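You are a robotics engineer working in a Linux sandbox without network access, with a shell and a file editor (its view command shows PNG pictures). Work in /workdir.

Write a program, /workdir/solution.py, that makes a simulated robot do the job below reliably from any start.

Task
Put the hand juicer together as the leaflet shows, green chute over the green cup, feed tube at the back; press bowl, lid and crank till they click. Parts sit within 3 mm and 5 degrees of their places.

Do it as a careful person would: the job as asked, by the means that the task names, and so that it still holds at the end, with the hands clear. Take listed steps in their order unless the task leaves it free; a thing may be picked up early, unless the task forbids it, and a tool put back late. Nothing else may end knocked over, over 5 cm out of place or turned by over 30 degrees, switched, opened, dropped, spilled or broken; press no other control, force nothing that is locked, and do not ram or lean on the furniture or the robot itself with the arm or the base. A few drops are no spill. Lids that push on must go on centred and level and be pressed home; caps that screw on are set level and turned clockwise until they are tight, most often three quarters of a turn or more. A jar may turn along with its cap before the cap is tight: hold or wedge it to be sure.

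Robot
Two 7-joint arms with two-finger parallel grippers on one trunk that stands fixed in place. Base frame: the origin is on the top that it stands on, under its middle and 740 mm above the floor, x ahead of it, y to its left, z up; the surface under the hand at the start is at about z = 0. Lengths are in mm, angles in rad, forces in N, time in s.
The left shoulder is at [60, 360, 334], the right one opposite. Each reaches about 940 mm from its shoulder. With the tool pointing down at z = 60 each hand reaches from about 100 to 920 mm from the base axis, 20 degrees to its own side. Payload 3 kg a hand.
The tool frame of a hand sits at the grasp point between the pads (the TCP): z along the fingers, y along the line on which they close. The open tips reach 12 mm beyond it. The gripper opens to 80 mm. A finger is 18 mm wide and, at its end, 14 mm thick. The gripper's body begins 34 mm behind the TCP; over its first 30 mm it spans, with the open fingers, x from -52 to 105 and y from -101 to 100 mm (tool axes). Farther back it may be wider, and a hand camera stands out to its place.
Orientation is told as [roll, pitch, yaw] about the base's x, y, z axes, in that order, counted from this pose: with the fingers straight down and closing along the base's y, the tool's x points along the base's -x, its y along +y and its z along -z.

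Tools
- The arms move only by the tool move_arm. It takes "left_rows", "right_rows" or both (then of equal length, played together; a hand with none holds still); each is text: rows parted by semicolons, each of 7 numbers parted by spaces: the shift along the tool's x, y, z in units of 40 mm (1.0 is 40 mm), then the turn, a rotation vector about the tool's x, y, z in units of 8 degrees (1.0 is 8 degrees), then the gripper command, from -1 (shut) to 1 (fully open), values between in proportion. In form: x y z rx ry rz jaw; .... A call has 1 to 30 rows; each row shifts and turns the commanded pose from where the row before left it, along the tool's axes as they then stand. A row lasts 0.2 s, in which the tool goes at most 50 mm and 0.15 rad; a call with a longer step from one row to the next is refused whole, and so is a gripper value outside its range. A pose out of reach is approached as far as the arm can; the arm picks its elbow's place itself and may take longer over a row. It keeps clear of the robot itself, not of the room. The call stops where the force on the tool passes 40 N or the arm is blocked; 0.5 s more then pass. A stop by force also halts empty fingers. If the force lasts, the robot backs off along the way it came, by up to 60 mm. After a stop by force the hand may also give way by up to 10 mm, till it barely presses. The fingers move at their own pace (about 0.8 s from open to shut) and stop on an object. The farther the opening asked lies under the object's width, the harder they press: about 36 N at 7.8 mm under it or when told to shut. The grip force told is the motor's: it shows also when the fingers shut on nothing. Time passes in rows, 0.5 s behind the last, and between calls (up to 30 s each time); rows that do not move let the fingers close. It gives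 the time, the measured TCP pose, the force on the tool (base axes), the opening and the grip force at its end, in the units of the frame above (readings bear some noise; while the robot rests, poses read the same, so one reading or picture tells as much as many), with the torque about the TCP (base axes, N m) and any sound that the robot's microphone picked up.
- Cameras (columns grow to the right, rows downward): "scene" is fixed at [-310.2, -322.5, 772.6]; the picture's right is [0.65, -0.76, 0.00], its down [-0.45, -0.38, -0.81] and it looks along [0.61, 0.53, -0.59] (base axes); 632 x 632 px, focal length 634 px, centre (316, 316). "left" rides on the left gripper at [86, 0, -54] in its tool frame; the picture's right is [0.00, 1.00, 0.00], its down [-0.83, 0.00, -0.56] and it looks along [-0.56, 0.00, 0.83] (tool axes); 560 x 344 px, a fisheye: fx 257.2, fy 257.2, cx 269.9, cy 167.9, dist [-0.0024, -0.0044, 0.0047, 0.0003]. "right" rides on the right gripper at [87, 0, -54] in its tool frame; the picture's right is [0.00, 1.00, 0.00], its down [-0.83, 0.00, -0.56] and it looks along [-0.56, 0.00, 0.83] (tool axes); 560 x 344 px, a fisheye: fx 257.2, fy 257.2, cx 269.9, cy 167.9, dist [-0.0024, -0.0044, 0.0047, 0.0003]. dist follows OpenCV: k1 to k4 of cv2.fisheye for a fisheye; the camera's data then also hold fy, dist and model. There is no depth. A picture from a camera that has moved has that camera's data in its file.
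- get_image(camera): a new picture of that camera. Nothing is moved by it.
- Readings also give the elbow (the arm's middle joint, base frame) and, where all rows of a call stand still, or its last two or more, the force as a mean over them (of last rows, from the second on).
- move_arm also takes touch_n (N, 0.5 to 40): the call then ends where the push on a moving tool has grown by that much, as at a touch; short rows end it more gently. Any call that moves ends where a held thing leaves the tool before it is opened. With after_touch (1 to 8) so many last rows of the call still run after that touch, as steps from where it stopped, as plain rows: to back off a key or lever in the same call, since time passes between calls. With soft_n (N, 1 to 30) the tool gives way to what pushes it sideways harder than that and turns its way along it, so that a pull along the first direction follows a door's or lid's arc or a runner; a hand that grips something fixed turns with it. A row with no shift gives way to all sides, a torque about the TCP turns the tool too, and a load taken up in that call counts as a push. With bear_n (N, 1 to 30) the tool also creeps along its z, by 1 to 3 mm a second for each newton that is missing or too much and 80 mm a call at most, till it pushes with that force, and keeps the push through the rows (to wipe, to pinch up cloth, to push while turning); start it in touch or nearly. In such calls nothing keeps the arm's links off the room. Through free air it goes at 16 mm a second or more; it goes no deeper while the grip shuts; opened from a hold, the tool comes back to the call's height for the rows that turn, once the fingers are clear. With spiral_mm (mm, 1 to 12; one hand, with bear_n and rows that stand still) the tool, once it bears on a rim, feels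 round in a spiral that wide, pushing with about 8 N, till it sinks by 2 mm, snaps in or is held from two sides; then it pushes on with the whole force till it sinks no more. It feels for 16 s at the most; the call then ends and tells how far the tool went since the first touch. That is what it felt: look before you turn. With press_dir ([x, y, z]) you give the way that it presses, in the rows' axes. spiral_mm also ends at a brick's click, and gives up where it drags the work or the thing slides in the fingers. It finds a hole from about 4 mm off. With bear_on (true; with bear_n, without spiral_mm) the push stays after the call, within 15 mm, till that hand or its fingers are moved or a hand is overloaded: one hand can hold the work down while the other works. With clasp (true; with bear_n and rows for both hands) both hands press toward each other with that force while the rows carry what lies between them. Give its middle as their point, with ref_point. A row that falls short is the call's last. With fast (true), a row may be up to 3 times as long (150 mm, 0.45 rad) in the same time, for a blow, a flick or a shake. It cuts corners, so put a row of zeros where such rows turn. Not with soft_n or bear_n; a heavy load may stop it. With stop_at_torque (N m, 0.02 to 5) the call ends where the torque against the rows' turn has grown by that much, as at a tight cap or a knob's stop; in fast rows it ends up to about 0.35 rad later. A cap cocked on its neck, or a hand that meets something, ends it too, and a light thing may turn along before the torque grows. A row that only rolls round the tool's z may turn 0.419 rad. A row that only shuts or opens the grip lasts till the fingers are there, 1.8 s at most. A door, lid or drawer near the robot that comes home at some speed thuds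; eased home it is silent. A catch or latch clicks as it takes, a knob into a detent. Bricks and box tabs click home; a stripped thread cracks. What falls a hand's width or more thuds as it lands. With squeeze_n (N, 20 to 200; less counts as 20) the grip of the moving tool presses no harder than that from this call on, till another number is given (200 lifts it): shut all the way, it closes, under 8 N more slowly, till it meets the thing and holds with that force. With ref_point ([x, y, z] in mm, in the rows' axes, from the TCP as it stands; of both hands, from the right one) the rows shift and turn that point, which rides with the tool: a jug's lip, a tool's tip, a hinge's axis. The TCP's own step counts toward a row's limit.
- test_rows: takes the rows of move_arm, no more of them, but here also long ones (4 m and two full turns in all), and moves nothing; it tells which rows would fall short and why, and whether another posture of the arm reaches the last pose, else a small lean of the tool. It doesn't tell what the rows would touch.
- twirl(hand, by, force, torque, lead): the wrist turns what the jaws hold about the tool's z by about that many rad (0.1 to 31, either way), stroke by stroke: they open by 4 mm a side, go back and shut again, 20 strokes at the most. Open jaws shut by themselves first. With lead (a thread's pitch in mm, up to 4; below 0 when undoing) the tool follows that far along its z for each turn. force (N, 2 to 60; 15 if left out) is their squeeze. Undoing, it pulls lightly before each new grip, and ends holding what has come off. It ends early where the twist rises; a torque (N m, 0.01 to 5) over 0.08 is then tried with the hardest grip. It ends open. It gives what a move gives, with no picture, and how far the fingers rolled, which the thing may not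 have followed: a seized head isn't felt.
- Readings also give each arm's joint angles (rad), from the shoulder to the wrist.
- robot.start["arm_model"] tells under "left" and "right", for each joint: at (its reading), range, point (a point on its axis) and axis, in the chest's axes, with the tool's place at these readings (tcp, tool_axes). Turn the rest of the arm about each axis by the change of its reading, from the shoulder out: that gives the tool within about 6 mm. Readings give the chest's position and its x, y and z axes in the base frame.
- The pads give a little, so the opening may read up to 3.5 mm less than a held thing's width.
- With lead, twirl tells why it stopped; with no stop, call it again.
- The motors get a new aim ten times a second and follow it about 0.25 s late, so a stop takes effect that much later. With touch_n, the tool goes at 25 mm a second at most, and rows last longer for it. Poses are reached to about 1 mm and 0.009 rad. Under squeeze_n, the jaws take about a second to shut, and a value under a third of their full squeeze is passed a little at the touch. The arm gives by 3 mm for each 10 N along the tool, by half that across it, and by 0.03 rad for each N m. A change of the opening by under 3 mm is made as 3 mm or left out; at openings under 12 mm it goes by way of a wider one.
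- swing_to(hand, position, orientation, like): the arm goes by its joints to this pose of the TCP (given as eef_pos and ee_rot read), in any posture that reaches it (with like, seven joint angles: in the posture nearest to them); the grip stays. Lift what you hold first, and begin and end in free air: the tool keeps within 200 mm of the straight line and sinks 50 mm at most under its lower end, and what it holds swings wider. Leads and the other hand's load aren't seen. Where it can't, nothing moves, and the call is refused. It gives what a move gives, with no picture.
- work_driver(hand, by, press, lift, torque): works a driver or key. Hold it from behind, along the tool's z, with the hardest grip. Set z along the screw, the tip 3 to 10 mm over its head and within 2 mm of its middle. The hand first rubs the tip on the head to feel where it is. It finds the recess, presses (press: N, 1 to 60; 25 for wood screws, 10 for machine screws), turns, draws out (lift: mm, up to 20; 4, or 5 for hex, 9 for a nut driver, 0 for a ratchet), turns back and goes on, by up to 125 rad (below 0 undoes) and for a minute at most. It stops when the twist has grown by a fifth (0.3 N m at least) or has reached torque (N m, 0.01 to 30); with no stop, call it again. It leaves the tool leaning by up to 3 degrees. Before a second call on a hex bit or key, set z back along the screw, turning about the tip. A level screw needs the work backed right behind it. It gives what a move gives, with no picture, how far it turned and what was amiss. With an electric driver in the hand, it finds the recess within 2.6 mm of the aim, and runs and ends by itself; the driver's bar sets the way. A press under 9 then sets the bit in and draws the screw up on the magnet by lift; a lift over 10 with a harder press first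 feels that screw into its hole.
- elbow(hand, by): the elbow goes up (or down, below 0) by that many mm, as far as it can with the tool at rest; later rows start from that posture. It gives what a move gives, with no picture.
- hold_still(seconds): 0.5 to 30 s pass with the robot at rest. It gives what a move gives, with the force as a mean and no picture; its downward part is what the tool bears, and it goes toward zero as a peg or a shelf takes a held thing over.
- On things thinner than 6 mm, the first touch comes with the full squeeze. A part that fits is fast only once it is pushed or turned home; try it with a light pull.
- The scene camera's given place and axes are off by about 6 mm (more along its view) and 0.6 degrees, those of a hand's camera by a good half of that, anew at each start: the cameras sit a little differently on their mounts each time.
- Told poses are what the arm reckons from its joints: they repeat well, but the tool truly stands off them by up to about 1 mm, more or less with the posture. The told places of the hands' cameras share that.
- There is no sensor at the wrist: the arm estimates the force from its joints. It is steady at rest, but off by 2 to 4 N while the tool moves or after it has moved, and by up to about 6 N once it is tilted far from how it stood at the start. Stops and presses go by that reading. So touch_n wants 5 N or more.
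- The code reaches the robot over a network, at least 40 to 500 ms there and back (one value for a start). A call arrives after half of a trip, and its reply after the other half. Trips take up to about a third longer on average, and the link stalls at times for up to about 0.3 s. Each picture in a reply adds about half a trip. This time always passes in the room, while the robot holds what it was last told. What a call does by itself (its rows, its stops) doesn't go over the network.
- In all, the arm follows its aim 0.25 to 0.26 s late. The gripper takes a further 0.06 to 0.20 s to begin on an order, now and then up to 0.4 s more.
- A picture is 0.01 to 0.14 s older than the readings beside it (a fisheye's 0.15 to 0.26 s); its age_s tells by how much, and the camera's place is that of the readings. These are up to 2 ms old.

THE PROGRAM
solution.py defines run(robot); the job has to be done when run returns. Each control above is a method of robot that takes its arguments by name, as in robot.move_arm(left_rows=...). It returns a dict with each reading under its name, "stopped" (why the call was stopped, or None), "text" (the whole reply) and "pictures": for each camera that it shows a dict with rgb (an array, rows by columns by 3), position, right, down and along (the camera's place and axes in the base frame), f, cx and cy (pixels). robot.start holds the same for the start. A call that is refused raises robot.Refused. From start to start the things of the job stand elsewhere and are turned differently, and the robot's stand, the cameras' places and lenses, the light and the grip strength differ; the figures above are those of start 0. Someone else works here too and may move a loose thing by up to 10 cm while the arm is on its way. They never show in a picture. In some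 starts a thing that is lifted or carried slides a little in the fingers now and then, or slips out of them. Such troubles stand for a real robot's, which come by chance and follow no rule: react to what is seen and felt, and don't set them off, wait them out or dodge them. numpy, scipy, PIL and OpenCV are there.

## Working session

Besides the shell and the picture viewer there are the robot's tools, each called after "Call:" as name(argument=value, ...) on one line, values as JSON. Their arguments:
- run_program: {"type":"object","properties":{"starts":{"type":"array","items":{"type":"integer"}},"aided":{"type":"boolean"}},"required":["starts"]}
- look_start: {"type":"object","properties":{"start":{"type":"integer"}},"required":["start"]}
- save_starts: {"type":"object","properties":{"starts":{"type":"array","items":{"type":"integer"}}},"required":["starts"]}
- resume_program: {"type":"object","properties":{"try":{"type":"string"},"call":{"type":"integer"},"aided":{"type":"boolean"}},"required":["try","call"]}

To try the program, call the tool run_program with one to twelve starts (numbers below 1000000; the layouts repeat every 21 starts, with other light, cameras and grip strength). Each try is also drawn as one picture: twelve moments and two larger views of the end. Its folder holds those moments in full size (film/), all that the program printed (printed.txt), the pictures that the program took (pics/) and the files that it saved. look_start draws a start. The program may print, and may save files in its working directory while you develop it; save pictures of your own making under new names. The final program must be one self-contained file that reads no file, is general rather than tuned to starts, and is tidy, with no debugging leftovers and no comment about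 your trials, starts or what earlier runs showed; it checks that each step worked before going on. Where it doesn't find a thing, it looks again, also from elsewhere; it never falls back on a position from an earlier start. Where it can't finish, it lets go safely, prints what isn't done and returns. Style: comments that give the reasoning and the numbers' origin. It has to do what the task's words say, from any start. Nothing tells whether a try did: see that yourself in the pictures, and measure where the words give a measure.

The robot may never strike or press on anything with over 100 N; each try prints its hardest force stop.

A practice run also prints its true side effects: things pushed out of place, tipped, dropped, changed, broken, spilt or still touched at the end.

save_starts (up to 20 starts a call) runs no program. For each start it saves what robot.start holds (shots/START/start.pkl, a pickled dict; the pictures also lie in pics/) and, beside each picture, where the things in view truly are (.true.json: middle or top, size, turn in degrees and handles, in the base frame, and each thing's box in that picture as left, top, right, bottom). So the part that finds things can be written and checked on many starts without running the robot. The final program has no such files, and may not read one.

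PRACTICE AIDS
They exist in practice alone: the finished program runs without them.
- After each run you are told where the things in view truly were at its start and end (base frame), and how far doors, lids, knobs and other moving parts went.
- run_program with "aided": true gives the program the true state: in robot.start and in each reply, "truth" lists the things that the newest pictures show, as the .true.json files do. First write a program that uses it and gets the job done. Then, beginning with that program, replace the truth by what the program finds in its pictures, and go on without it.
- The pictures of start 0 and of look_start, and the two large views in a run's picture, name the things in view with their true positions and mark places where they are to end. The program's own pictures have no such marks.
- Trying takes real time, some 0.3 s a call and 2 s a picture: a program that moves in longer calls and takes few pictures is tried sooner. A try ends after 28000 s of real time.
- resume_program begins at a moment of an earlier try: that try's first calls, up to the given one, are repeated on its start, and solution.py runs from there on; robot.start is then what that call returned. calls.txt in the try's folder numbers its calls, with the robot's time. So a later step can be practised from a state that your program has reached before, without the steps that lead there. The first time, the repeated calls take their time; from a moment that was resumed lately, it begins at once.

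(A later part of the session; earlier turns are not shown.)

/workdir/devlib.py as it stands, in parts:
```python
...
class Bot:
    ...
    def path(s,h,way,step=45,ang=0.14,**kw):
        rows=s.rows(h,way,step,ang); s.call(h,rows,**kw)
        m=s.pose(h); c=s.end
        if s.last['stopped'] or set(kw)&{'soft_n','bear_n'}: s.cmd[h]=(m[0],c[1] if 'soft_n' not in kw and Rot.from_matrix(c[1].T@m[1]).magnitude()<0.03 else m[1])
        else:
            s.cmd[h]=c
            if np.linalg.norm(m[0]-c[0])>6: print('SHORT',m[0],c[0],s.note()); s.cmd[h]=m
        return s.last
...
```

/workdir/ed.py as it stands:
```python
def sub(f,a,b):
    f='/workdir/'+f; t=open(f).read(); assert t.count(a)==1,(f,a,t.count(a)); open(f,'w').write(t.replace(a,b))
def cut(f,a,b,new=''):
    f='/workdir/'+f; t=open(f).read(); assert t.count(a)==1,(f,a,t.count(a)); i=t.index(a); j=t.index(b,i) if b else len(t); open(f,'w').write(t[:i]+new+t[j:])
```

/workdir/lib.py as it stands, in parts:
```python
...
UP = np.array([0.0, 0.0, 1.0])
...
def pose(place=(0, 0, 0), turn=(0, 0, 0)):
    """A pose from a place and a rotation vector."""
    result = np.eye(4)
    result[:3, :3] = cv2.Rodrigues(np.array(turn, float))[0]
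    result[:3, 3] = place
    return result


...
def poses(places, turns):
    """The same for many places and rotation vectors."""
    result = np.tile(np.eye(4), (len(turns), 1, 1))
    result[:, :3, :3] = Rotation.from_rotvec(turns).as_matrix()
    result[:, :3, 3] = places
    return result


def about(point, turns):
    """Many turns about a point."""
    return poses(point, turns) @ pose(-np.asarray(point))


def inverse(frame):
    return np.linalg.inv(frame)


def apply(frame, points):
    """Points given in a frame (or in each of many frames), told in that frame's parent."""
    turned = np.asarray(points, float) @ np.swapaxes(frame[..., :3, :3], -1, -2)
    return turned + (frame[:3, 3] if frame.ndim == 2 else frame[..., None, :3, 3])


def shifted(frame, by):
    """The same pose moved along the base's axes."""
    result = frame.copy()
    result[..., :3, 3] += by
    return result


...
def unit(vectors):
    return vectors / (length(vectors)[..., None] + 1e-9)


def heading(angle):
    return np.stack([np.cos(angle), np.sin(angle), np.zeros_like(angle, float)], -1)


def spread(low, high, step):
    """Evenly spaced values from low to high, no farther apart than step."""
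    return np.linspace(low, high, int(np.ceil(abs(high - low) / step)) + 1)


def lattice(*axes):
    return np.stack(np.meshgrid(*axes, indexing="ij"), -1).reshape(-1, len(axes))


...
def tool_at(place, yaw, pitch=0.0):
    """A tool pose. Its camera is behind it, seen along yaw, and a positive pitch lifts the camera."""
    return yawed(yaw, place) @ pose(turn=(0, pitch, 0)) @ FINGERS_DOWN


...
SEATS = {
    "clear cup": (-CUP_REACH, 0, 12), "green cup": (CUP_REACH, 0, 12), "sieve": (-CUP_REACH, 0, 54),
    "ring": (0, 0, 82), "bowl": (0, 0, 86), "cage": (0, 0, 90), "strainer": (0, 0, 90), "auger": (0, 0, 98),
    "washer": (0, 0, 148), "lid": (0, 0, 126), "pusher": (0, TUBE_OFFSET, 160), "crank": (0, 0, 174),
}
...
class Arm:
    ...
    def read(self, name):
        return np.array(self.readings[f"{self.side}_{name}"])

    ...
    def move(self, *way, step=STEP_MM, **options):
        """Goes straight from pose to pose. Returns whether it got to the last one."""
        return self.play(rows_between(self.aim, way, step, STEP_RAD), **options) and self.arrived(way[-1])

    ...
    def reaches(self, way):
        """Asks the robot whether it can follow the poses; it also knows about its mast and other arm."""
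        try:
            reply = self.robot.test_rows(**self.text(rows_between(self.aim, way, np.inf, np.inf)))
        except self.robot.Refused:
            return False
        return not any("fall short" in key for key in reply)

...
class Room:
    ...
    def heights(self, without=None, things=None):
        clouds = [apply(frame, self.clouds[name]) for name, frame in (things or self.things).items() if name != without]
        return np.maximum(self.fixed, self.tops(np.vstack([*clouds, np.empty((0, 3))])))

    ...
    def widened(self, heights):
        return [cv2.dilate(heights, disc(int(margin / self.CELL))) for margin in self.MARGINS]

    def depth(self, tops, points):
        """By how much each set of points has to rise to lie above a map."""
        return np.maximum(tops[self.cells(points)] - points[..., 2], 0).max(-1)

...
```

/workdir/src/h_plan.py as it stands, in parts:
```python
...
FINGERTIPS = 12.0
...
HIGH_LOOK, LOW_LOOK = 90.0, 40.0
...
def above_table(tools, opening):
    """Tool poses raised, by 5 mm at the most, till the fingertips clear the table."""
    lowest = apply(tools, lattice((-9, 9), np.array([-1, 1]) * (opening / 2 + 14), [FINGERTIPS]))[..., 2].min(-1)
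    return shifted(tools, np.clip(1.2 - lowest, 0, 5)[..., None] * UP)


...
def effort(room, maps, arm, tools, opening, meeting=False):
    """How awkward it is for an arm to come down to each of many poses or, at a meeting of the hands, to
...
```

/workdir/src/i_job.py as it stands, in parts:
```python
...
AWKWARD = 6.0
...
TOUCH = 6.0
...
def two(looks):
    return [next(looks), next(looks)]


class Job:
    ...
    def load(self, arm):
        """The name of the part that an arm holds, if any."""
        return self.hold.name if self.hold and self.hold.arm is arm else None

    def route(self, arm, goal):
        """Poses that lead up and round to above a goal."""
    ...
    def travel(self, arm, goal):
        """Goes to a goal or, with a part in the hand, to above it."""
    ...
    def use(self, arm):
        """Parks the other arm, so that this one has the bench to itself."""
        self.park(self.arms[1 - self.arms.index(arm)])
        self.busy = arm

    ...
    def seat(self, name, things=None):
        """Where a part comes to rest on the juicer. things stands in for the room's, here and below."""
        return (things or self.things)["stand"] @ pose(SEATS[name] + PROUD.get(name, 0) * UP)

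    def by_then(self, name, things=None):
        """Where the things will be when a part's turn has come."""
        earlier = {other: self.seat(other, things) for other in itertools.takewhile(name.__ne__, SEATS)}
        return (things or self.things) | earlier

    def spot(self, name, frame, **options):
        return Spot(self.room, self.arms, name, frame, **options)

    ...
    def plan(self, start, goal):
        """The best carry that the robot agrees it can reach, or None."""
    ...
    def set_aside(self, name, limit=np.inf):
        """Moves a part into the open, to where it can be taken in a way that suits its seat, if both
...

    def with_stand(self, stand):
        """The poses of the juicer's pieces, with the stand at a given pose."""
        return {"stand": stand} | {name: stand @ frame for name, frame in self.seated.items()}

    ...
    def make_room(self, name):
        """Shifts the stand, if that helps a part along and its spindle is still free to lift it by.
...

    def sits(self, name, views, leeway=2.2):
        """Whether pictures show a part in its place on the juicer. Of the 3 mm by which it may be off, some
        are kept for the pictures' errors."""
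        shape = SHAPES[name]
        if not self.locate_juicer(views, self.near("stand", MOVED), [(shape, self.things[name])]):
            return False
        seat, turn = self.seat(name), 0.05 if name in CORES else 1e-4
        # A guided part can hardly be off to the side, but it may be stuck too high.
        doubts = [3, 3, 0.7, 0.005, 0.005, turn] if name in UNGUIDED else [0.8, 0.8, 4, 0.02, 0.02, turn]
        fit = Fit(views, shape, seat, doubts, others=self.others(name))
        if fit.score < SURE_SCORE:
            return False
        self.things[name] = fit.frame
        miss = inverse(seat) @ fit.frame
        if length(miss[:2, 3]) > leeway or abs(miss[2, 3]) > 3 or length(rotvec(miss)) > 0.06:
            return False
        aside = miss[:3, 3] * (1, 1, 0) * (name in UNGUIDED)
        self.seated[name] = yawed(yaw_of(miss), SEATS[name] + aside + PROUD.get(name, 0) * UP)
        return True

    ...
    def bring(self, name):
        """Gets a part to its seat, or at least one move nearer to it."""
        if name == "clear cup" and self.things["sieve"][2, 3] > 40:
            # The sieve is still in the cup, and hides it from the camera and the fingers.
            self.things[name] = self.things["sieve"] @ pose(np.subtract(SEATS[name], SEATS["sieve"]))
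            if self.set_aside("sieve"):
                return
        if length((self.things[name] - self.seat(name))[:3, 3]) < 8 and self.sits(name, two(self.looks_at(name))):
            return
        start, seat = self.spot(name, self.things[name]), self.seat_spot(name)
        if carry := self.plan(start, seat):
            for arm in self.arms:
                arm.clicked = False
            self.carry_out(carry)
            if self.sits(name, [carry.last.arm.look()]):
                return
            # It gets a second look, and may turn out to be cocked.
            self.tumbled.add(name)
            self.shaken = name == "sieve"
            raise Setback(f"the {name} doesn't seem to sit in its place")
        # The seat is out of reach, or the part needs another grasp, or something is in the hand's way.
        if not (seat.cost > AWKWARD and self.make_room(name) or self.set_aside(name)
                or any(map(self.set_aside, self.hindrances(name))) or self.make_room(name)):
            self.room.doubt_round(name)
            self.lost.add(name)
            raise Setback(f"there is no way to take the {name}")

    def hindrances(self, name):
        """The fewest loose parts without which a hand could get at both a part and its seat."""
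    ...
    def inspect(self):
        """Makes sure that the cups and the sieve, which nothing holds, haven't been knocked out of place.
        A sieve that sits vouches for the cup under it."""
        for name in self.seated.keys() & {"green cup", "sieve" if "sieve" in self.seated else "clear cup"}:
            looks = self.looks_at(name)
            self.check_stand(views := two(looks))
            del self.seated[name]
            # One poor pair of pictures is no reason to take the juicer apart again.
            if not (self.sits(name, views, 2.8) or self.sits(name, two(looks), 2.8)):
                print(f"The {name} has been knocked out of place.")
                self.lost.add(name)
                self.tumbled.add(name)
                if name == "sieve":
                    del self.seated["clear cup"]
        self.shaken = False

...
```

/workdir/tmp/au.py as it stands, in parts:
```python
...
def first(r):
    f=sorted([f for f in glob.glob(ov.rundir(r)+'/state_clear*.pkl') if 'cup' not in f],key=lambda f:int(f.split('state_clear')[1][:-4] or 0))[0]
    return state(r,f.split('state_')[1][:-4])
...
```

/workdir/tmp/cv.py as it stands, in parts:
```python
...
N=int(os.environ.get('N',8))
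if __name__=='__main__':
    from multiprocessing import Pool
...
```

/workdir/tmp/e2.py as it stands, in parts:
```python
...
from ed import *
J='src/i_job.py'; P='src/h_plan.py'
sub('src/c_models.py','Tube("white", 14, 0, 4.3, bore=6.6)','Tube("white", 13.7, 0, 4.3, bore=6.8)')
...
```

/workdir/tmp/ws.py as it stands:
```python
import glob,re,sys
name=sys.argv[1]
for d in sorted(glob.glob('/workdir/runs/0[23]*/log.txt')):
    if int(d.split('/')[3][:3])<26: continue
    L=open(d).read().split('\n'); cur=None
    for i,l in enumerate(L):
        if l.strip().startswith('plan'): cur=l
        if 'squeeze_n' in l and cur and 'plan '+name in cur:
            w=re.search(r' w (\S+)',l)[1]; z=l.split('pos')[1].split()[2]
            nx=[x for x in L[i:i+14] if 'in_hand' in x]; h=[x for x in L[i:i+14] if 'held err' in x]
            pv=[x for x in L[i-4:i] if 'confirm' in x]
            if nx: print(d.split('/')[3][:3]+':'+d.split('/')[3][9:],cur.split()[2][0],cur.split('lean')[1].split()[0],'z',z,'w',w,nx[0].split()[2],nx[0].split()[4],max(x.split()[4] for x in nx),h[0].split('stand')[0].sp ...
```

```bash
cd /workdir; cat > tmp/e3.py <<'EOF'
import sys; sys.path.insert(0,'/workdir')
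from ed import *
J='src/i_job.py'; P='src/h_plan.py'
sub(J,'''    def with_stand(self, stand):''','''    def pushes(self, name, by):
        """The ways in which shut fingertips can push a part so far that it can be taken, the best first:
        an arm, and the tool's first and last poses."""
        frame, middle, found = self.things[name], self.middle(name), []
        cloud = apply(frame, self.room.clouds[name])
        rest, whole = (self.room.widened(self.room.heights(without)) for without in (name, None))
        for way in heading(spread(0, 2 * np.pi, 0.4)[1:]):
            # It mustn't get deeper in among the other things than it is now.
            depths = self.room.depth(rest[0], cloud + spread(0, by, 10)[:, None, None] * way)
            if depths.max() > depths[0] + 2 or depths[-1] > 2 or (onward := self.spot(name, shifted(frame, by * way)).cost) == np.inf:
                continue
            # The shut fingers are 18 by 28 mm, and start a little behind the part's side.
            behind = ((cloud - middle) @ way)[np.abs((cloud - middle) @ np.cross(UP, way)) < 17].min() - 21
            tools = np.array([tool_at(middle * (1, 1, 0) + behind * way, yaw, pitch) @ pose(-FINGERTIPS * UP)
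                              for yaw, pitch in lattice(spread(0, 2 * np.pi, 0.4)[1:], spread(-0.9, 0.9, 0.3))])
            starts = shifted(above_table(tools, 0), (max(cloud[:, 2].min(), 0) + 0.5) * UP)
            middles, ends = (shifted(starts, share * (by + 8) * way) for share in (0.5, 1))
            for arm in self.arms:
                costs = onward + sum(effort(self.room, maps, arm, stage, 0) for maps, stage in ((whole, starts), (rest, middles), (rest, ends)))
                found += [(costs[index], arm, starts[index], ends[index]) for index in np.argsort(costs)[:3] if costs[index] < np.inf]
        return [push[1:] for push in sorted(found, key=lambda push: push[0])]

    def nudge(self, name):
        """Pushes a part that no hand can take toward the open. Returns whether it did."""
        for arm, start, end in (push for by in (50, 100) for push in self.pushes(name, by)[:20]):
            self.use(arm)
            arm.opening = 0
            if arm.reaches([*self.route(arm, start), start, end]):
                self.travel(arm, shifted(start, HIGH_LOOK * UP))
                arm.snags.append(start)
                if arm.move(start, touch_n=TOUCH):
                    arm.move(end, touch_n=2 * TOUCH)
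                arm.move(shifted(arm.aim, 8 * unit((start - end)[:3, 3]) + HIGH_LOOK * UP))
                self.lost.add(name)
                self.tumbled.add(name)
                self.shaken = True
                return True
        return False

    def with_stand(self, stand):''')
sub(J,'''        if not (seat.cost > AWKWARD and self.make_room(name) or self.set_aside(name)
                or any(map(self.set_aside, self.hindrances(name))) or self.make_room(name)):
''','''        # Only once a second look has borne that out is the part pushed about.
        if not (seat.cost > AWKWARD and self.make_room(name) or self.set_aside(name)
                or any(map(self.set_aside, self.hindrances(name))) or self.make_room(name)
                or name in self.trusted and self.nudge(name)):
''')
EOF
python3 tmp/e3.py && python3 build.py; cd tmp; cat > nv.py <<'EOF'
from cv import *
R=pickle.load(open('cv.pkl','rb'))
def two_(a):
    name,(r,f,tilt,c,_)=a; job,truth=first(r)
    things=job.by_then(name); job.things.update(things); job.things[name]=f
    for k in list(job.things):
        if k!='stand' and list(SEATS).index(k)>list(SEATS).index(name): del job.things[k]
    job.things.setdefault('bowl',job.seat('bowl')@pose((0,0,-500)))
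    t=time.time(); n=[len(Job.pushes(job,name,50))]
    if not n[0]: n.append(len(Job.pushes(job,name,100)))
    return name,r,tilt,f1(apply(inverse(job.things['stand']),job.middle(name)),0),f1(job.middle(name),0),n,'%.0fs'%(time.time()-t)
if __name__=='__main__':
    from multiprocessing import Pool
    cv2.setNumThreads(1)
    with Pool(2) as p:
        for l in p.imap(two_,[(n,x) for n in R for x in R[n] if min(x[3])==np.inf]): print(*l,sep=' | ',flush=True)
EOF
OMP_NUM_THREADS=1 timeout 560 python3 nv.py
```

```text
crank | 34:136 | 1.6 | 27 -111 11 | 216 307 9 | [0, 0] | 12s
crank | 34:136 | 1.6 | -132 -209 12 | 148 481 9 | [0, 0] | 13s
crank | 34:136 | 0.3 | -46 -158 22 | 183 387 20 | [0, 0] | 13s
bowl | 31:107 | 2.4 | 226 -23 46 | 324 -150 45 | [0, 0] | 6s
bowl | 34:136 | 2.4 | -43 112 47 | 448 338 47 | [0, 0] | 2s
bowl | 34:136 | 2.4 | 227 17 44 | 308 88 45 | [0, 0] | 7s
bowl | 29:76 | 2.4 | 12 -91 45 | 257 43 46 | [0, 0] | 5s
bowl | 34:126 | 2.4 | 226 -23 45 | 325 -52 45 | [0, 0] | 6s
washer | 34:136 | 0.0 | 82 -179 4 | 140 264 2 | [1] | 11s
washer | 29:76 | 0.0 | -72 159 2 | 147 282 2 | [0, 0] | 17s
```

```bash
cd /workdir; cp src/i_job.py tmp/i_job_nudge.py; cat > tmp/e4.py <<'EOF'
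import sys; sys.path.insert(0,'/workdir')
from ed import *
J='src/i_job.py'
cut(J,'    def pushes(self, name, by):','    def with_stand(self, stand):')
sub(J,'''        # Only once a second look has borne that out is the part pushed about.
''','')
sub(J,''' or self.make_room(name)
                or name in self.trusted and self.nudge(name)):''',''' or self.make_room(name)):''')
EOF
python3 tmp/e4.py && python3 build.py && python3 -c "import lib"; cat solution.py
```

```text
import sys; sys.path.insert(0,'/workdir')
import devjob
def run(robot): devjob.run(robot)
```

Call:
run_program(starts=[180,181,175,176,182,183], aided=true)

```text
start 180: the program ran to its end; ended at 709 s after 513 calls; force stops 0; side effects: none; picture: runs/036_start180/film.png
truly, at the start (base frame, mm): juicer stand middle [369.0, 132.0, 58.0], turned -90.0 degrees; clear juice cup middle [351.0, -101.0, 26.0], turned -136.0 degrees; green pulp cup middle [353.0, -188.0, 26.0], turned -88.0 degrees; pip sieve middle [118.0, 130.0, 9.0], turned -7.0 degrees; orange sealing ring middle [478.0, 115.0, 20.0], turned -90.0 degrees; green wiper cage middle [249.0, 5.0, 26.0], turned 18.0 degrees; steel strainer middle [191.0, 249.0, 31.0], turned 74.0 degrees; brown auger middle [170.0, -149.0, 48.0], turned -135.0 degrees; white thrust washer middle [478.0, 40.0, 20.0], turned -90.0 degrees; green pusher middle [561.0, -200.0, 16.0], turned -160.0 degrees; juicing bowl middle [478.0, 298.0, 23.0], turned -90.0 degrees; juicer lid middle [316.0, 345.0, 26.0], turned -92.0 degrees; crank middle [471.0, -156.0, 16.0], turned -8.0 degrees; large white ring middle [458.0, -278.0, 20.0], turned -90.0 degrees; small white ring middle [393.0, -278.0, 20.0], turned -90.0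 degrees; blue draining board middle [478.0, 0.0, 14.0], turned -90.0 degrees
truly, at the end (base frame, mm): juicer stand middle [369.0, 132.0, 58.0], turned -90.0 degrees; clear juice cup middle [369.0, 218.0, 38.0], turned -106.0 degrees; green pulp cup middle [368.0, 48.0, 38.0], turned -178.0 degrees; pip sieve middle [369.0, 218.0, 63.0], turned 54.0 degrees; green wiper cage middle [369.0, 132.0, 116.0], turned -72.0 degrees; steel strainer middle [369.0, 132.0, 121.0], turned 58.0 degrees; brown auger middle [369.0, 132.0, 146.0], turned -91.0 degrees; green pusher middle [396.0, 132.0, 176.0], turned -175.0 degrees; juicing bowl middle [369.0, 131.0, 109.0], turned -90.0 degrees; juicer lid middle [369.0, 132.0, 152.0], turned -90.0 degrees; crank middle [368.0, 91.0, 204.0], turned -92.0 degrees; leaflet middle [642.0, -550.0, 133.0], turned -90.0 degrees; large white ring middle [458.0, -342.0, 20.0], turned -90.0 degrees; small white ring middle [393.0, -342.0, 20.0], turned -90.0 degrees

start 181: the program ran to its end; ended at 788 s after 579 calls; force stops 0; side effects: none; picture: runs/036_start181/film.png
truly, at the start (base frame, mm): juicer stand middle [236.0, 132.0, 58.0], turned 6.0 degrees; clear juice cup middle [330.0, -162.0, 26.0], turned -108.0 degrees; green pulp cup middle [499.0, -175.0, 26.0], turned -169.0 degrees; pip sieve middle [160.0, -121.0, 9.0], turned -89.0 degrees; orange sealing ring middle [483.0, 141.0, 20.0], turned -90.0 degrees; green wiper cage middle [210.0, 292.0, 26.0], turned -10.0 degrees; steel strainer middle [397.0, -18.0, 31.0], turned 0.0 degrees; brown auger middle [223.0, 18.0, 48.0], turned 2.0 degrees; white thrust washer middle [483.0, 66.0, 20.0], turned -90.0 degrees; green pusher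 middle [49.0, -141.0, 16.0], turned -153.0 degrees; juicing bowl middle [488.0, 283.0, 23.0], turned -86.0 degrees; juicer lid middle [342.0, 316.0, 26.0], turned -63.0 degrees; crank middle [524.0, -2.0, 17.0], turned 96.0 degrees; leaflet middle [647.0, 101.0, 133.0], turned -90.0 degrees; blue draining board middle [483.0, 26.0, 14.0], turned -90.0 degrees; large white ring middle [458.0, -278.0, 20.0], turned -90.0 degrees
truly, at the end (base frame, mm): juicer stand middle [236.0, 132.0, 58.0], turned 6.0 degrees; clear juice cup middle [150.0, 123.0, 38.0], turned -177.0 degrees; green pulp cup middle [322.0, 141.0, 38.0], turned -103.0 degrees; pip sieve middle [150.0, 123.0, 63.0], turned -113.0 degrees; green wiper cage middle [236.0, 132.0, 116.0], turned -169.0 degrees; steel strainer middle [236.0, 132.0, 121.0], turned 21.0 degrees; green pusher middle [234.0, 159.0, 176.0], turned 167.0 degrees; juicing bowl middle [238.0, 132.0, 109.0], turned 6.0 degrees; juicer lid middle [236.0, 132.0, 152.0], turned 7.0 degrees; crank middle [277.0, 135.0, 204.0], turned 5.0 degrees; leaflet middle [642.0, -550.0, 133.0], turned -90.0 degrees; large white ring middle [458.0, -342.0, 20.0], turned -90.0 degrees; small white ring middle [393.0, -342.0, 20.0], turned -90.0 degrees
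Trying again, as the crank lies otherwise than it seemed.

start 175: the program ran to its end; ended at 819 s after 572 calls; force stops 1, the hardest at 40 N; side effects: none; picture: runs/036_start175/film.png
truly, at the start (base frame, mm): juicer stand middle [358.0, 97.0, 58.0], turned -91.0 degrees; clear juice cup middle [302.0, -148.0, 26.0], turned -80.0 degrees; green pulp cup middle [448.0, -205.0, 26.0], turned -91.0 degrees; pip sieve middle [94.0, -70.0, 9.0], turned -28.0 degrees; orange sealing ring middle [476.0, 125.0, 20.0], turned -88.0 degrees; green wiper cage middle [204.0, 321.0, 26.0], turned -44.0 degrees; steel strainer middle [150.0, 175.0, 31.0], turned -26.0 degrees; brown auger middle [222.0, -51.0, 48.0], turned 9.0 degrees; white thrust washer middle [479.0, 50.0, 20.0], turned -88.0 degrees; green pusher middle [557.0, -243.0, 16.0], turned 160.0 degrees; juicing bowl middle [478.0, 298.0, 23.0], turned -90.0 degrees; juicer lid middle [370.0, 308.0, 26.0], turned -90.0 degrees; crank middle [239.0, 122.0, 9.0], turned 88.0 degrees; leaflet middle [641.0, 63.0, 133.0], turned -92.0 degrees; large white ring middle [458.0, -278.0, 20.0], turned -90.0 degrees; blue draining board middle [481.0, 10.0, 14.0], turned -88.0 degrees
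truly, at the end (base frame, mm): juicer stand middle [358.0, 97.0, 58.0], turned -91.0 degrees; clear juice cup middle [360.0, 182.0, 38.0], turned -67.0 degrees; green pulp cup middle [356.0, 11.0, 38.0], turned -122.0 degrees; pip sieve middle [360.0, 183.0, 63.0], turned -74.0 degrees; green wiper cage middle [358.0, 96.0, 116.0], turned -31.0 degrees; steel strainer middle [358.0, 97.0, 121.0], turned 32.0 degrees; brown auger middle [357.0, 97.0, 146.0], turned -55.0 degrees; green pusher middle [385.0, 97.0, 176.0], turned -67.0 degrees; juicing bowl middle [358.0, 95.0, 109.0], turned -91.0 degrees; juicer lid middle [358.0, 97.0, 152.0], turned -91.0 degrees; crank middle [355.0, 56.0, 204.0], turned -93.0 degrees; leaflet middle [642.0, -550.0, 133.0], turned -90.0 degrees; large white ring middle [458.0, -342.0, 20.0], turned -90.0 degrees; small white ring middle [393.0, -342.0, 20.0], turned -90.0 degrees
Trying again, as the cage has moved.

start 176: the program ran to its end; ended at 601 s after 484 calls; force stops 0; side effects: none; picture: runs/036_start176/film.png
truly, at the start (base frame, mm): juicer stand middle [363.0, 117.0, 58.0], turned -95.0 degrees; clear juice cup middle [347.0, -70.0, 26.0], turned 19.0 degrees; green pulp cup middle [393.0, -150.0, 26.0], turned -93.0 degrees; pip sieve middle [217.0, -123.0, 9.0], turned 34.0 degrees; orange sealing ring middle [478.0, 115.0, 20.0], turned -90.0 degrees; green wiper cage middle [306.0, 355.0, 26.0], turned -81.0 degrees; steel strainer middle [149.0, 49.0, 31.0], turned -88.0 degrees; brown auger middle [232.0, -43.0, 48.0], turned -76.0 degrees; white thrust washer middle [478.0, 40.0, 20.0], turned -90.0 degrees; green pusher middle [572.0, -257.0, 16.0], turned 10.0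 degrees; juicing bowl middle [575.0, 367.0, 23.0], turned -91.0 degrees; juicer lid middle [185.0, 212.0, 26.0], turned -149.0 degrees; crank middle [478.0, -71.0, 39.0], turned -90.0 degrees; leaflet middle [643.0, 53.0, 133.0], turned -91.0 degrees; large white ring middle [458.0, -278.0, 20.0], turned -90.0 degrees; large white ring middle [458.0, -342.0, 20.0], turned -90.0 degrees
truly, at the end (base frame, mm): juicer stand middle [363.0, 117.0, 58.0], turned -95.0 degrees; green pulp cup middle [356.0, 31.0, 38.0], turned -127.0 degrees; pip sieve middle [369.0, 202.0, 63.0], turned 90.0 degrees; orange sealing ring middle [363.0, 117.0, 84.0], turned -20.0 degrees; green wiper cage middle [364.0, 117.0, 116.0], turned -100.0 degrees; steel strainer middle [362.0, 117.0, 121.0], turned -62.0 degrees; brown auger middle [363.0, 117.0, 146.0], turned -96.0 degrees; white thrust washer middle [363.0, 117.0, 150.0], turned -6.0 degrees; green pusher middle [389.0, 116.0, 176.0], turned 51.0 degrees; juicing bowl middle [363.0, 116.0, 109.0], turned -95.0 degrees; juicer lid middle [363.0, 117.0, 152.0], turned -94.0 degrees; crank middle [359.0, 76.0, 204.0], turned -96.0 degrees; leaflet middle [642.0, -550.0, 133.0], turned -90.0 degrees; large white ring middle [458.0, -342.0, 20.0], turned -90.0 degrees; small white ring middle [393.0, -342.0, 20.0], turned -90.0 degrees

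start 182: the program ran to its end; ended at 779 s after 544 calls; force stops 0; side effects: none; picture: runs/036_start182/film.png
truly, at the start (base frame, mm): juicer stand middle [349.0, 104.0, 58.0], turned -90.0 degrees; clear juice cup middle [308.0, -110.0, 26.0], turned -173.0 degrees; green pulp cup middle [286.0, -201.0, 26.0], turned -87.0 degrees; pip sieve middle [150.0, -65.0, 9.0], turned 128.0 degrees; orange sealing ring middle [476.0, 134.0, 20.0], turned -88.0 degrees; green wiper cage middle [357.0, 305.0, 26.0], turned 103.0 degrees; steel strainer middle [197.0, 285.0, 31.0], turned -78.0 degrees; brown auger middle [168.0, 89.0, 48.0], turned -34.0 degrees; white thrust washer middle [478.0, 59.0, 20.0], turned -88.0 degrees; green pusher middle [250.0, 74.0, 16.0], turned -3.0 degrees; juicing bowl middle [469.0, 291.0, 23.0], turned -95.0 degrees; juicer lid middle [354.0, 415.0, 26.0], turned 2.0 degrees; crank middle [456.0, -194.0, 9.0], turned 148.0 degrees; leaflet middle [632.0, 72.0, 133.0], turned -90.0 degrees; blue draining board middle [480.0, 19.0, 14.0], turned -88.0 degrees; large white ring middle [458.0, -278.0, 20.0], turned -90.0 degrees
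truly, at the end (base frame, mm): juicer stand middle [349.0, 104.0, 58.0], turned -90.0 degrees; clear juice cup middle [349.0, 190.0, 38.0], turned -173.0 degrees; green pulp cup middle [349.0, 18.0, 38.0], turned 167.0 degrees; pip sieve middle [349.0, 190.0, 63.0], turned 98.0 degrees; green wiper cage middle [349.0, 104.0, 116.0], turned 138.0 degrees; steel strainer middle [349.0, 104.0, 121.0], turned 11.0 degrees; brown auger middle [348.0, 104.0, 146.0], turned -34.0 degrees; green pusher middle [376.0, 104.0, 176.0], turned 132.0 degrees; juicing bowl middle [349.0, 102.0, 109.0], turned -90.0 degrees; juicer lid middle [349.0, 104.0, 152.0], turned -89.0 degrees; crank middle [347.0, 63.0, 204.0], turned -92.0 degrees; leaflet middle [642.0, -550.0, 133.0], turned -90.0 degrees; large white ring middle [458.0, -342.0, 20.0], turned -90.0 degrees; small white ring middle [393.0, -342.0, 20.0], turned -90.0 degrees

start 183: the program ran to its end; ended at 694 s after 504 calls; force stops 0; side effects: none; picture: runs/036_start183/film.png
truly, at the start (base frame, mm): juicer stand middle [347.0, 74.0, 58.0], turned -92.0 degrees; clear juice cup middle [295.0, -121.0, 26.0], turned -97.0 degrees; green pulp cup middle [377.0, -180.0, 26.0], turned -91.0 degrees; pip sieve middle [564.0, -255.0, 9.0], turned 53.0 degrees; orange sealing ring middle [470.0, 123.0, 20.0], turned -89.0 degrees; green wiper cage middle [292.0, 275.0, 26.0], turned 97.0 degrees; steel strainer middle [146.0, 240.0, 31.0], turned -85.0 degrees; brown auger middle [273.0, -196.0, 48.0], turned 44.0 degrees; white thrust washer middle [472.0, 48.0, 20.0], turned -89.0 degrees; green pusher middle [385.0, -95.0, 16.0], turned -136.0 degrees; juicing bowl middle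 [429.0, 321.0, 23.0], turned 51.0 degrees; juicer lid middle [132.0, 7.0, 26.0], turned 40.0 degrees; crank middle [473.0, -63.0, 39.0], turned -89.0 degrees; leaflet middle [637.0, 81.0, 133.0], turned -92.0 degrees; large white ring middle [458.0, -278.0, 20.0], turned -90.0 degrees; large white ring middle [458.0, -342.0, 20.0], turned -90.0 degrees
truly, at the end (base frame, mm): juicer stand middle [347.0, 74.0, 58.0], turned -92.0 degrees; clear juice cup middle [348.0, 159.0, 38.0], turned -98.0 degrees; green pulp cup middle [345.0, -12.0, 38.0], turned -47.0 degrees; pip sieve middle [349.0, 159.0, 63.0], turned 171.0 degrees; orange sealing ring middle [346.0, 74.0, 84.0], turned 134.0 degrees; green wiper cage middle [347.0, 74.0, 116.0], turned 112.0 degrees; steel strainer middle [347.0, 75.0, 121.0], turned 19.0 degrees; brown auger middle [347.0, 74.0, 146.0], turned 58.0 degrees; white thrust washer middle [347.0, 73.0, 150.0], turned -21.0 degrees; green pusher middle [374.0, 73.0, 176.0], turned 103.0 degrees; juicing bowl middle [347.0, 72.0, 109.0], turned -91.0 degrees; juicer lid middle [347.0, 74.0, 152.0], turned -92.0 degrees; crank middle [345.0, 33.0, 204.0], turned -92.0 degrees; leaflet middle [642.0, -550.0, 133.0], turned -90.0 degrees; large white ring middle [458.0, -342.0, 20.0], turned -90.0 degrees; small white ring middle [393.0, -342.0, 20.0], turned -90.0 degrees
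```

```bash
cd /workdir; python3 sm.py 36 | cut -c1-3000;  python3 tmp/ws.py washer | grep ^036 | cut -c1-110
```

```text
036_start175: <#31 79.9   swung> | clear#82 | clear c#82 R 0.3/0.3 | green c#108 R 0.0/0.0 | sieve#134 L 0.6/0.6 | ring#175 L 0.3/0.3 | inspect#198 | bowl#224 R 0.0/0.0 snap | cage#266 t*4 R 0.6/0.6 m0.17(v49) {refind cage [49] True 211 262 -1 tilt 0.0 err 1.6 -0.3 -0.6 m0.34/0.59 0s} !!the cage has moved | cage#282 R 0.0/0.0 {REFUSED #286 swing_to 220 282 126 } {REFUSED #288 swing_to 227 277 126 } | straine#315 R 0.3/0.3 | auger#349 L 0.0/0.0 | washer#379 L1 0.3/0.3 | lid#404 R 0.0/0.0 snap | pusher#448 R 0.0/0.0 | crank#476 R4relay 0.1/0.0 SLID[82](0.24>0.52 #1) MISS[1.0, -0.9, -0.5, -2.0] snap | inspect#548 {end t819 real 1050 swings 119}
036_start176: | clear#83 | clear c#83 R 0.0/0.0 MISS[-2.3, -0.7, 0.1] | green c#110 R 0.0/0.0 | sieve#136 R 0.3/0.3 | ring#163 R 0.0/0.0 | inspect#186 | bowl#206 L 0.0/0.0 m0.30(v41) m0.33(v42) snap | cage#254 R 0.0/0.0 | straine#277 R 0.6/0.6 | auger#303 R 0.3/0.3 hand[59]0.49 | washer#329 R 0.0/0.0 SLID[63](0.54>0.67 #1) | lid#353 R 0.0/0.0 snap | pusher#392 R 0.0/0.0 | crank#418 R1 0.0/0.0 {unpeg tilt -0.079 blue 0.120} snap | inspect#457 {end t601 real 867 swings 70}
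036_start180: | clear#82 | clear c#82 R 0.0/0.0 | green c#108 R 0.3/0.3 MISS[-2.0, -1.0, 0.1] | sieve#134 R 0.3/0.3 | ring#163 R 0.0/0.0 SLID[35](0.62>0.72 #1) | inspect#187 MISS[-2.0, -1.0, 0.1] | bowl#207 R 0.0/0.0 snap | cage#240 R 0.0/0.0 | straine#264 R 0.0/0.0 | auger#292 L 0.3/0.3 | washer#322 L 0.0/0.0 | lid#346 R 0.0/0.0 m0.35(v64) snap | pusher#390 R 0.0/0.0 | crank#417 R5relay 0.1/0.0 SLID[78](0.47>0.58 #1) snap | inspect#483 MISS[-2.0, -1.0, 0.1] {end t709 real 943 swings 91}
036_start181: | clear#83 | clear c#83 R 0.3/0.3 | green c#109 R 0.0/0.0 | sieve#136 R 0.6/0.6 | ring#163 R 0.0/0.0 | inspect#190 | bowl#210 R 0.0/0.0 snap | cage#245 R 0.0/0.0 | straine#277 R 0.0/0.0 | auger#304 R 0.0/0.0 | washer#327 R 0.0/0.0 | lid#355 R 0.0/0.0 snap | pusher#392 t L 0.6/0.6 fit_[80]0.14 | crank#460 L4relay 0.1/0.0 !!the crank lies otherwise than it seemed | crank#478 L4relay 0.1/0.0 snap | inspect#541 {end t788 real 1013 swings 111}
036_start182: <#31 80.0   swung> | clear#82 | clear c#82 R 0.3/0.3 | green c#107 R 0.6/0.6 | sieve#134 R 0.3/0.3 | ring#167 R 0.3/0.3 SLID[35](0.57>0.69 #1) | inspect#197 | bowl#217 R 0.0/0.0 snap | cage#254 R 0.0/0.0 | straine#277 R 0.5/0.6 | auger#314 R 0.3/0.3 | washer#340 L 0.0/0.0 | lid#370 t t t R 0.6/0.6 snap | pusher#426 R 0.3/0.3 | crank#451 R2relay 0.1/0.1 hand[79]0.31 HERR[-2.5, -9.7, -0.2] SLID[80](0.18>0.52 #2) MISS[0.9, 0.4, -0.5, -2.0] snap | inspect#520 {end t779 real 992 swings 107}
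036_start183: <#32 79.9   swung> | clear#83 | clear c#83 R 0.3/0.3 MISS[1.0, -2.0, 0.1] | green c#108 R 0.0/0.0 | sieve#133 R 0.0/0.0 | ring#162 R 0.0/0.0 | inspect#189 | bowl#209 R 0.0/0.0 snap | cage#247 R 0.0/0.0 | straine#271 R 0.3/0.3 | auger#304 R 0.6/0.6 | washer#329 R 0.3/0.3 | lid#352 R 0.6/0.6 snap | pusher#403 R 0.0/0.0 | crank#433 R1 0.1/0.0 {unpeg tilt -0.070 blue 0.122} snap | inspect#474 {end t694 real 920 swings 100}
036:175 l 0.30 z 30.8 w 26.4 [65] 0.58 0.60  -1.5 -0.6 1.3  | pre  -0.5 -0.1 2.0
036:176 r 0.00 z 27.0 w 26.3 [63] 0.54 0.67  0.1 0.3 -0.2  | pre  -0.4 -0.1 1.6
036:180 l 0.00 z 27.6 w 26.1 [61] 0.57 0.58  1.7 -0.5 0.5  | pre  0.2 -0.5 1.2
036:181 r 0.00 z 27.2 w 26.0 [62] 0.61 0.65  -0.2 0.1 0.7  | pre  -0.2 0.3 1.3
036:182 l 0.00 z 26.6 w 25.6 [64] 0.63 0.69  0.9 0.7 0.1  | pre  1.0 -1.2 1.1
036:183 r 0.30 z 26.8 w 26.1 [61] 0.63 0.66  0.5 -0.9 -0.4  | pre  -0.7 -0.3 1.2
```

```bash
cd /workdir; grep -n "40 N" runs/036_start175/log.txt runs/036_start175/calls.txt | cut -c1-260; cat > tmp/cs.py <<'EOF'
import glob,re,sys,numpy as np
rows=[]
for d in sorted(glob.glob('/workdir/runs/0*/log.txt')):
    if int(d.split('/')[3][:3])<int(sys.argv[1]): continue
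    L=open(d).read().split('\n'); cur=None
    for i,l in enumerate(L):
        if l.startswith('=='): cur=l; plan=None
        if l.strip().startswith('plan'): plan=l
        if 'TRUE miss' in l and plan and ('cup' in cur or 'sieve' in cur) and 'fit sits' in L[i-1]:
            m=np.array(l.split()[2:4],float); s=np.array(L[i-1].split('step')[1].split()[:2],float)
            h=[x for x in L[i-14:i] if 'held err' in x]; t=[x for x in L[i-6:i] if 'touch_n' in x]
            if not h or abs(m).max()>6: continue
            rows.append((cur[3:8],m,s))
            if np.hypot(*m)>1.6: print(d.split('/')[3][:3]+':'+d.split('/')[3][9:],cur[3:8],plan.split('cup')[-1].split('sieve')[-1].split('to')[0],'true',m,'meas',s,h[-1].strip().replace('err ',''),t[-1].split('pos')[1][:48])
for n in ('clear','green','sieve'):
    M=np.array([r[1] for r in rows if r[0]==n]); S=np.array([r[2] for r in rows if r[0]==n])
    print(n,len(M),'true mean',M.mean(0).round(2),'sd',M.std(0).round(2),'meas mean',S.mean(0).round(2),'sd',S.std(0).round(2),'diff sd',(M-S).std(0).round(2))
EOF
python3 tmp/cs.py 27
```

```text
runs/036_start175/log.txt:148:      #265 t373 r {'touch_n': 22} pos 358.5 97.6 144.4 F -0.4 0.0 0.6 w 71.8 stopped in row 5 (right hand): the force on the tool passed its limit at 40 N (the readings are from after the stop) snap []
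027:46 clear  right grip 0 cost 1.7 lean 0.00 0.01  true [-1.8  1.3] meas [-1.1  0.8] held -0.2 -0.5 0.9 stand 0.2 0.3 0.3 y-0.1  351.2 143.5 59.3 F 0.4 0.1 3.5 w 52.0   []
027:54 clear  right grip 0 cost 1.4 lean 0.00 0.00  true [-2.  1.] meas [-0.9  0.6] held -1.1 -0.1 0.5 stand -1.7 0.4 -0.2 y-0.2  369.6 219.6 59.0 F 1.7 -0.1 4.8 w 52.9   []
027:55 sieve  right grip 0 cost 3.1 lean 0.55 0.55  true [-0.7 -2. ] meas [-0.9 -0.9] held 0.2 0.0 -0.5 stand -0.3 -1.5 0.8 y0.4  148.8 120.0 76.9 F -1.4 0.3 1.8 w 55.1   []
027:61 clear  right grip 0 cost 0.0 lean 0.00 0.00  true [1. 2.] meas [-0.   0.7] held 0.7 1.8 1.1 stand 0.4 -0.4 0.8 y-0.4  331.4 330.7 59.7 F 0.6 0.7 2.3 w 52.2   []
029:71 clear  right grip 0 cost 1.3 lean 0.00 0.00  true [-2.4  0.3] meas [-1.3  0.8] held 1.8 -1.2 -0.2 stand 1.8 0.4 -0.3 y-0.0  371.8 204.1 59.5 F -1.1 -0.5 3.0 w 52.5   []
030:93 sieve  left grip 0 cost 4.1 lean 0.30 0.30  true [ 1.  -1.5] meas [ 0.1 -0.9] held -4.1 2.6 1.5 stand -4.0 1.7 1.3 y-0.1  313.6 152.1 77.0 F -0.6 -1.6 1.7 w 56.2   []
031:109 clear  right grip 0 cost 1.7 lean 0.00 0.00  true [-0.8  1.4] meas [-0.3  1. ] held -0.5 0.5 0.1 stand -0.2 1.6 -0.3 y-0.1  351.6 142.0 59.7 F 0.4 0.1 1.0 w 53.0 stopped i
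034:132 clear  left grip 1 cost 5.9 lean 0.80 0.80  true [ 2.5 -1.3] meas [ 1.2 -0.6] held -0.8 -1.6 1.0 stand 0.4 -3.1 -0.0 y0.3  264.5 457.6 70.8 F 1.9 -0.5 0.4 w 53.1 stopped 
034:132 sieve  left grip 0 cost 5.8 lean 0.55 0.55  true [ 1.1 -1.3] meas [ 0.3 -0.2] held 0.7 -0.3 -0.4 stand -0.1 -1.2 0.3 y0.5  262.8 456.3 76.7 F 1.3 -3.2 0.5 w 55.1 stopped 
036:176 clear  right grip 0 cost 1.3 lean 0.00 0.01  true [-2.3 -0.7] meas [-1.2  0.5] held 0.9 -1.3 0.8 stand 0.9 0.5 -0.2 y0.2  369.8 204.7 59.1 F 0.8 -0.3 2.6 w 52.9   []
036:176 sieve  right grip 0 cost 2.9 lean 0.30 0.30  true [ 0.8 -1.4] meas [-0.1 -0.6] held -0.1 0.0 -0.5 stand 0.6 -0.6 0.9 y0.4  369.2 201.3 75.9 F 0.0 -0.2 -1.0 w 56.3 stopped
036:180 green  right grip 0 cost 2.0 lean 0.30 0.30  true [-2. -1.] meas [-0.7 -0.5] held -1.1 -1.3 0.9 stand -1.9 0.3 0.1 y0.1  368.9 46.3 58.7 F 0.1 -0.6 -0.9 w 52.9 stopped 
036:183 clear  right grip 0 cost 1.9 lean 0.30 0.30  true [ 1. -2.] meas [ 0.4 -0.6] held 0.4 0.3 0.1 stand -0.5 -0.8 -0.5 y0.6  349.3 160.6 59.3 F 0.9 0.6 2.0 w 52.5 stopped i
clear 41 true mean [-0.37  0.02] sd [1.04 0.79] meas mean [-0.33  0.32] sd [0.63 0.44] diff sd [0.58 0.59]
green 40 true mean [-0.26 -0.07] sd [0.64 0.65] meas mean [-0.04  0.07] sd [0.52 0.4 ] diff sd [0.68 0.57]
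sieve 40 true mean [ 0.08 -0.23] sd [0.69 0.71] meas mean [-0.33  0.16] sd [0.46 0.46] diff sd [0.46 0.54]
```

```bash
cd /workdir; cat > tmp/cs2.py <<'EOF'
import glob,re,sys,numpy as np
rows=[]
for d in sorted(glob.glob('/workdir/runs/0*/log.txt')):
    if int(d.split('/')[3][:3])<int(sys.argv[1]): continue
    L=open(d).read().split('\n'); cur=''
    for i,l in enumerate(L):
        if l.startswith('=='): cur=l
        if 'TRUE miss' in l and 'inspect' in cur and 'fit sits' in L[i-1]:
            m=np.array(l.split()[2:4],float); s=np.array(L[i-1].split('step')[1].split()[:2],float)
            rows.append((*m,*s))
            if max(np.hypot(*m),np.hypot(*s))>1.4: print(d.split('/')[3],m,s,L[i-1].split('step')[0][12:])
R=np.array(rows); print(len(R),R.mean(0).round(2),R.std(0).round(2),(R[:,:2]-R[:,2:]).std(0).round(2))
EOF
python3 tmp/cs2.py 35; grep -h "snap" runs/03[456]*/log.txt | grep -c "40 N"; grep -h "snap" runs/03[456]*/log.txt | wc -l; grep -h "hardest\|force" runs/036_start175/printed.txt | head
```

```text
035_start157 [-1.3 -0.2] [-1.6  0. ]  [39, 40] score 0.74 shown 1.00 
035_start164 [-1.3 -0.6] [-1.6 -0.5]  [40, 41] score 0.79 shown 1.00 
035_start164 [-1.3 -0.6] [-1. -0.]  [89, 90] score 0.62 shown 0.98 
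036_start176 [ 0.8 -1.4] [-0.  -0.5]  [37, 38] score 0.72 shown 1.00 
036_start176 [ 0.8 -1.4] [ 0.7 -0.3]  [83, 84] score 0.67 shown 0.94 
036_start180 [-2. -1.] [-1.  -0.7]  [37, 38] score 0.75 shown 1.00 
036_start180 [-2. -1.] [-1.1 -0.8]  [81, 82] score 0.65 shown 1.00 
036_start183 [ 1. -1.] [-0.3  0.3]  [39, 40] score 0.78 shown 1.00 
036_start183 [ 1. -1.] [0.4 0. ]  [83, 84] score 0.64 shown 0.97 
52 [-0.24 -0.18 -0.14 -0.01] [0.72 0.53 0.64 0.42] [0.49 0.54]
2
53
```

```bash
cd /workdir; cat > tmp/e5.py <<'EOF'
import sys; sys.path.insert(0,'/workdir')
from ed import *
J='src/i_job.py'
sub(J,'def sits(self, name, views, leeway=2.2):','def sits(self, name, views, leeway=1.9):')
sub(J,'self.sits(name, views, 2.8) or self.sits(name, two(looks), 2.8)','self.sits(name, views, 2.5) or self.sits(name, two(looks), 2.5)')
EOF
python3 tmp/e5.py && python3 build.py; cat > solution.py <<'EOF'
import sys; sys.path.insert(0,'/workdir')
import devjob
def run(robot): devjob.run(robot,'/workdir/runs/036_start176/state_crank.pkl',knock={'crank':('green cup',9,45)})
EOF
```

```text
(no output)
```

Call:
resume_program(try="036_start176", call=418, aided=true)

```text
start 176: the program ran to its end; ended at 633 s after 88 calls; force stops 0; side effects: none; picture: runs/037_start176/film.png
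truly, at the start (base frame, mm): juicer stand middle [363.0, 117.0, 58.0], turned -95.0 degrees; clear juice cup middle [347.0, -70.0, 26.0], turned 19.0 degrees; green pulp cup middle [393.0, -150.0, 26.0], turned -93.0 degrees; pip sieve middle [217.0, -123.0, 9.0], turned 34.0 degrees; orange sealing ring middle [478.0, 115.0, 20.0], turned -90.0 degrees; green wiper cage middle [306.0, 355.0, 26.0], turned -81.0 degrees; steel strainer middle [149.0, 49.0, 31.0], turned -88.0 degrees; brown auger middle [232.0, -43.0, 48.0], turned -76.0 degrees; white thrust washer middle [478.0, 40.0, 20.0], turned -90.0 degrees; green pusher middle [572.0, -257.0, 16.0], turned 10.0 degrees; juicing bowl middle [575.0, 367.0, 23.0], turned -91.0 degrees; juicer lid middle [185.0, 212.0, 26.0], turned -149.0 degrees; crank middle [478.0, -71.0, 39.0], turned -90.0 degrees; leaflet middle [643.0, 53.0, 133.0], turned -91.0 degrees; large white ring middle [458.0, -278.0, 20.0], turned -90.0 degrees; large white ring middle [458.0, -342.0, 20.0], turned -90.0 degrees
truly, at the end (base frame, mm): juicer stand middle [363.0, 117.0, 58.0], turned -95.0 degrees; clear juice cup middle [370.0, 203.0, 38.0], turned 149.0 degrees; green pulp cup middle [354.0, 32.0, 38.0], turned -129.0 degrees; pip sieve middle [369.0, 202.0, 63.0], turned 90.0 degrees; orange sealing ring middle [363.0, 117.0, 84.0], turned -20.0 degrees; green wiper cage middle [364.0, 117.0, 116.0], turned -100.0 degrees; steel strainer middle [362.0, 117.0, 121.0], turned -62.0 degrees; brown auger middle [363.0, 117.0, 146.0], turned -97.0 degrees; white thrust washer middle [363.0, 116.0, 150.0], turned -6.0 degrees; green pusher middle [389.0, 116.0, 176.0], turned 51.0 degrees; juicing bowl middle [363.0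, 116.0, 109.0], turned -95.0 degrees; juicer lid middle [363.0, 117.0, 152.0], turned -94.0 degrees; crank middle [360.0, 76.0, 204.0], turned -94.0 degrees; leaflet middle [642.0, -550.0, 133.0], turned -90.0 degrees; large white ring middle [458.0, -342.0, 20.0], turned -90.0 degrees; small white ring middle [393.0, -342.0, 20.0], turned -90.0 degrees
```

```bash
cd /workdir; cut -c1-170 runs/037_start176/log.txt | grep -v "fit_near\|in_hand" | head -30
```

```text
  KNOCKING green cup
   knock cost 1.8461319787902464
== crank call 430 t537 real 415
  plan crank right grip 1 cost 1.3 lean 0.00 0.00 to 363 118 176
    sight confirm crank [0] merit 0.36 score 0.52 at 485.7 -32.2 0.6 step 5.4 0.5 -6.1 err 5.8 -1.3 -7.0
      #443 t555 r {'touch_n': 6.0} pos 481.6 -108.3 95.2 F -1.1 -0.4 0.4 w 51.8   []
    sight confirm crank [0, 1] merit 0.33 score 0.45 at 484.9 -32.3 2.0 step 2.0 -0.3 2.1 err 5.0 -1.3 -5.4
      #446 t559 r {'touch_n': 6.0} pos 480.8 -108.9 55.9 F 0.2 -0.1 -0.2 w 51.8   []
      #447 t560 r {'squeeze_n': 200} pos 481.2 -108.9 57.2 F 1.4 -0.3 2.0 w 21.6   []
  unpeg tilt 0.001 blue 0.129
    held err 1.3 0.2 1.2 stand err 0.0 0.5 0.5 y0.4
    held err 0.3 0.1 2.0 stand err -0.1 0.6 0.1 y0.3
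      #459 t575 r {'touch_n': 6.0} pos 361.0 40.2 240.3 F 0.3 1.0 -0.6 w 21.3 stopped in row 7 (right hand): TOUCH  []
    held err -0.6 0.1 2.3 stand err 0.5 0.6 0.5 y0.1
      #464 t581 r {'touch_n': 6.0} pos 361.2 40.7 233.0 F 0.0 0.0 -1.1 w 21.3   []
      #465 t582 r {'touch_n': 6.0} pos 362.1 40.7 225.3 F 0.6 -0.3 -0.9 w 21.3 stopped in row 1 (right hand): TOUCH  []
    fit sits [6] score 0.60 shown 1.00 step 1.2 0.4 0.5 / 0.1 1.3 0.5
    TRUE miss 1.0 -0.1 -0.5 y1.0 stand err 0.0 0.7 -0.1 y0.2
  plan crank right grip press cost 1.7 lean 0.02 0.02 to 363 117 176
      #478 t595 r {'touch_n': 22} pos 363.3 117.0 217.9 F 0.8 0.5 -0.8 w 0.0 stopped in row 6 (right hand): TOUCH snap []
== inspect call 479 t596 real 476
    fit sits [8, 9] score 0.67 shown 0.95 step 0.7 -0.3 -1.1 / -0.1 0.0 0.0
    TRUE miss 0.8 -1.4 0.1  stand err 0.5 0.4 -0.2 y0.3
    fit sits [10, 11] score 0.59 shown 0.76 step -0.1 -1.8 -0.5 / 0.1 -0.1 0.0
    TRUE miss -0.5 -1.6 0.1  stand err 1.4 0.4 0.1 y0.1
end t633 real 513 swings 20
```

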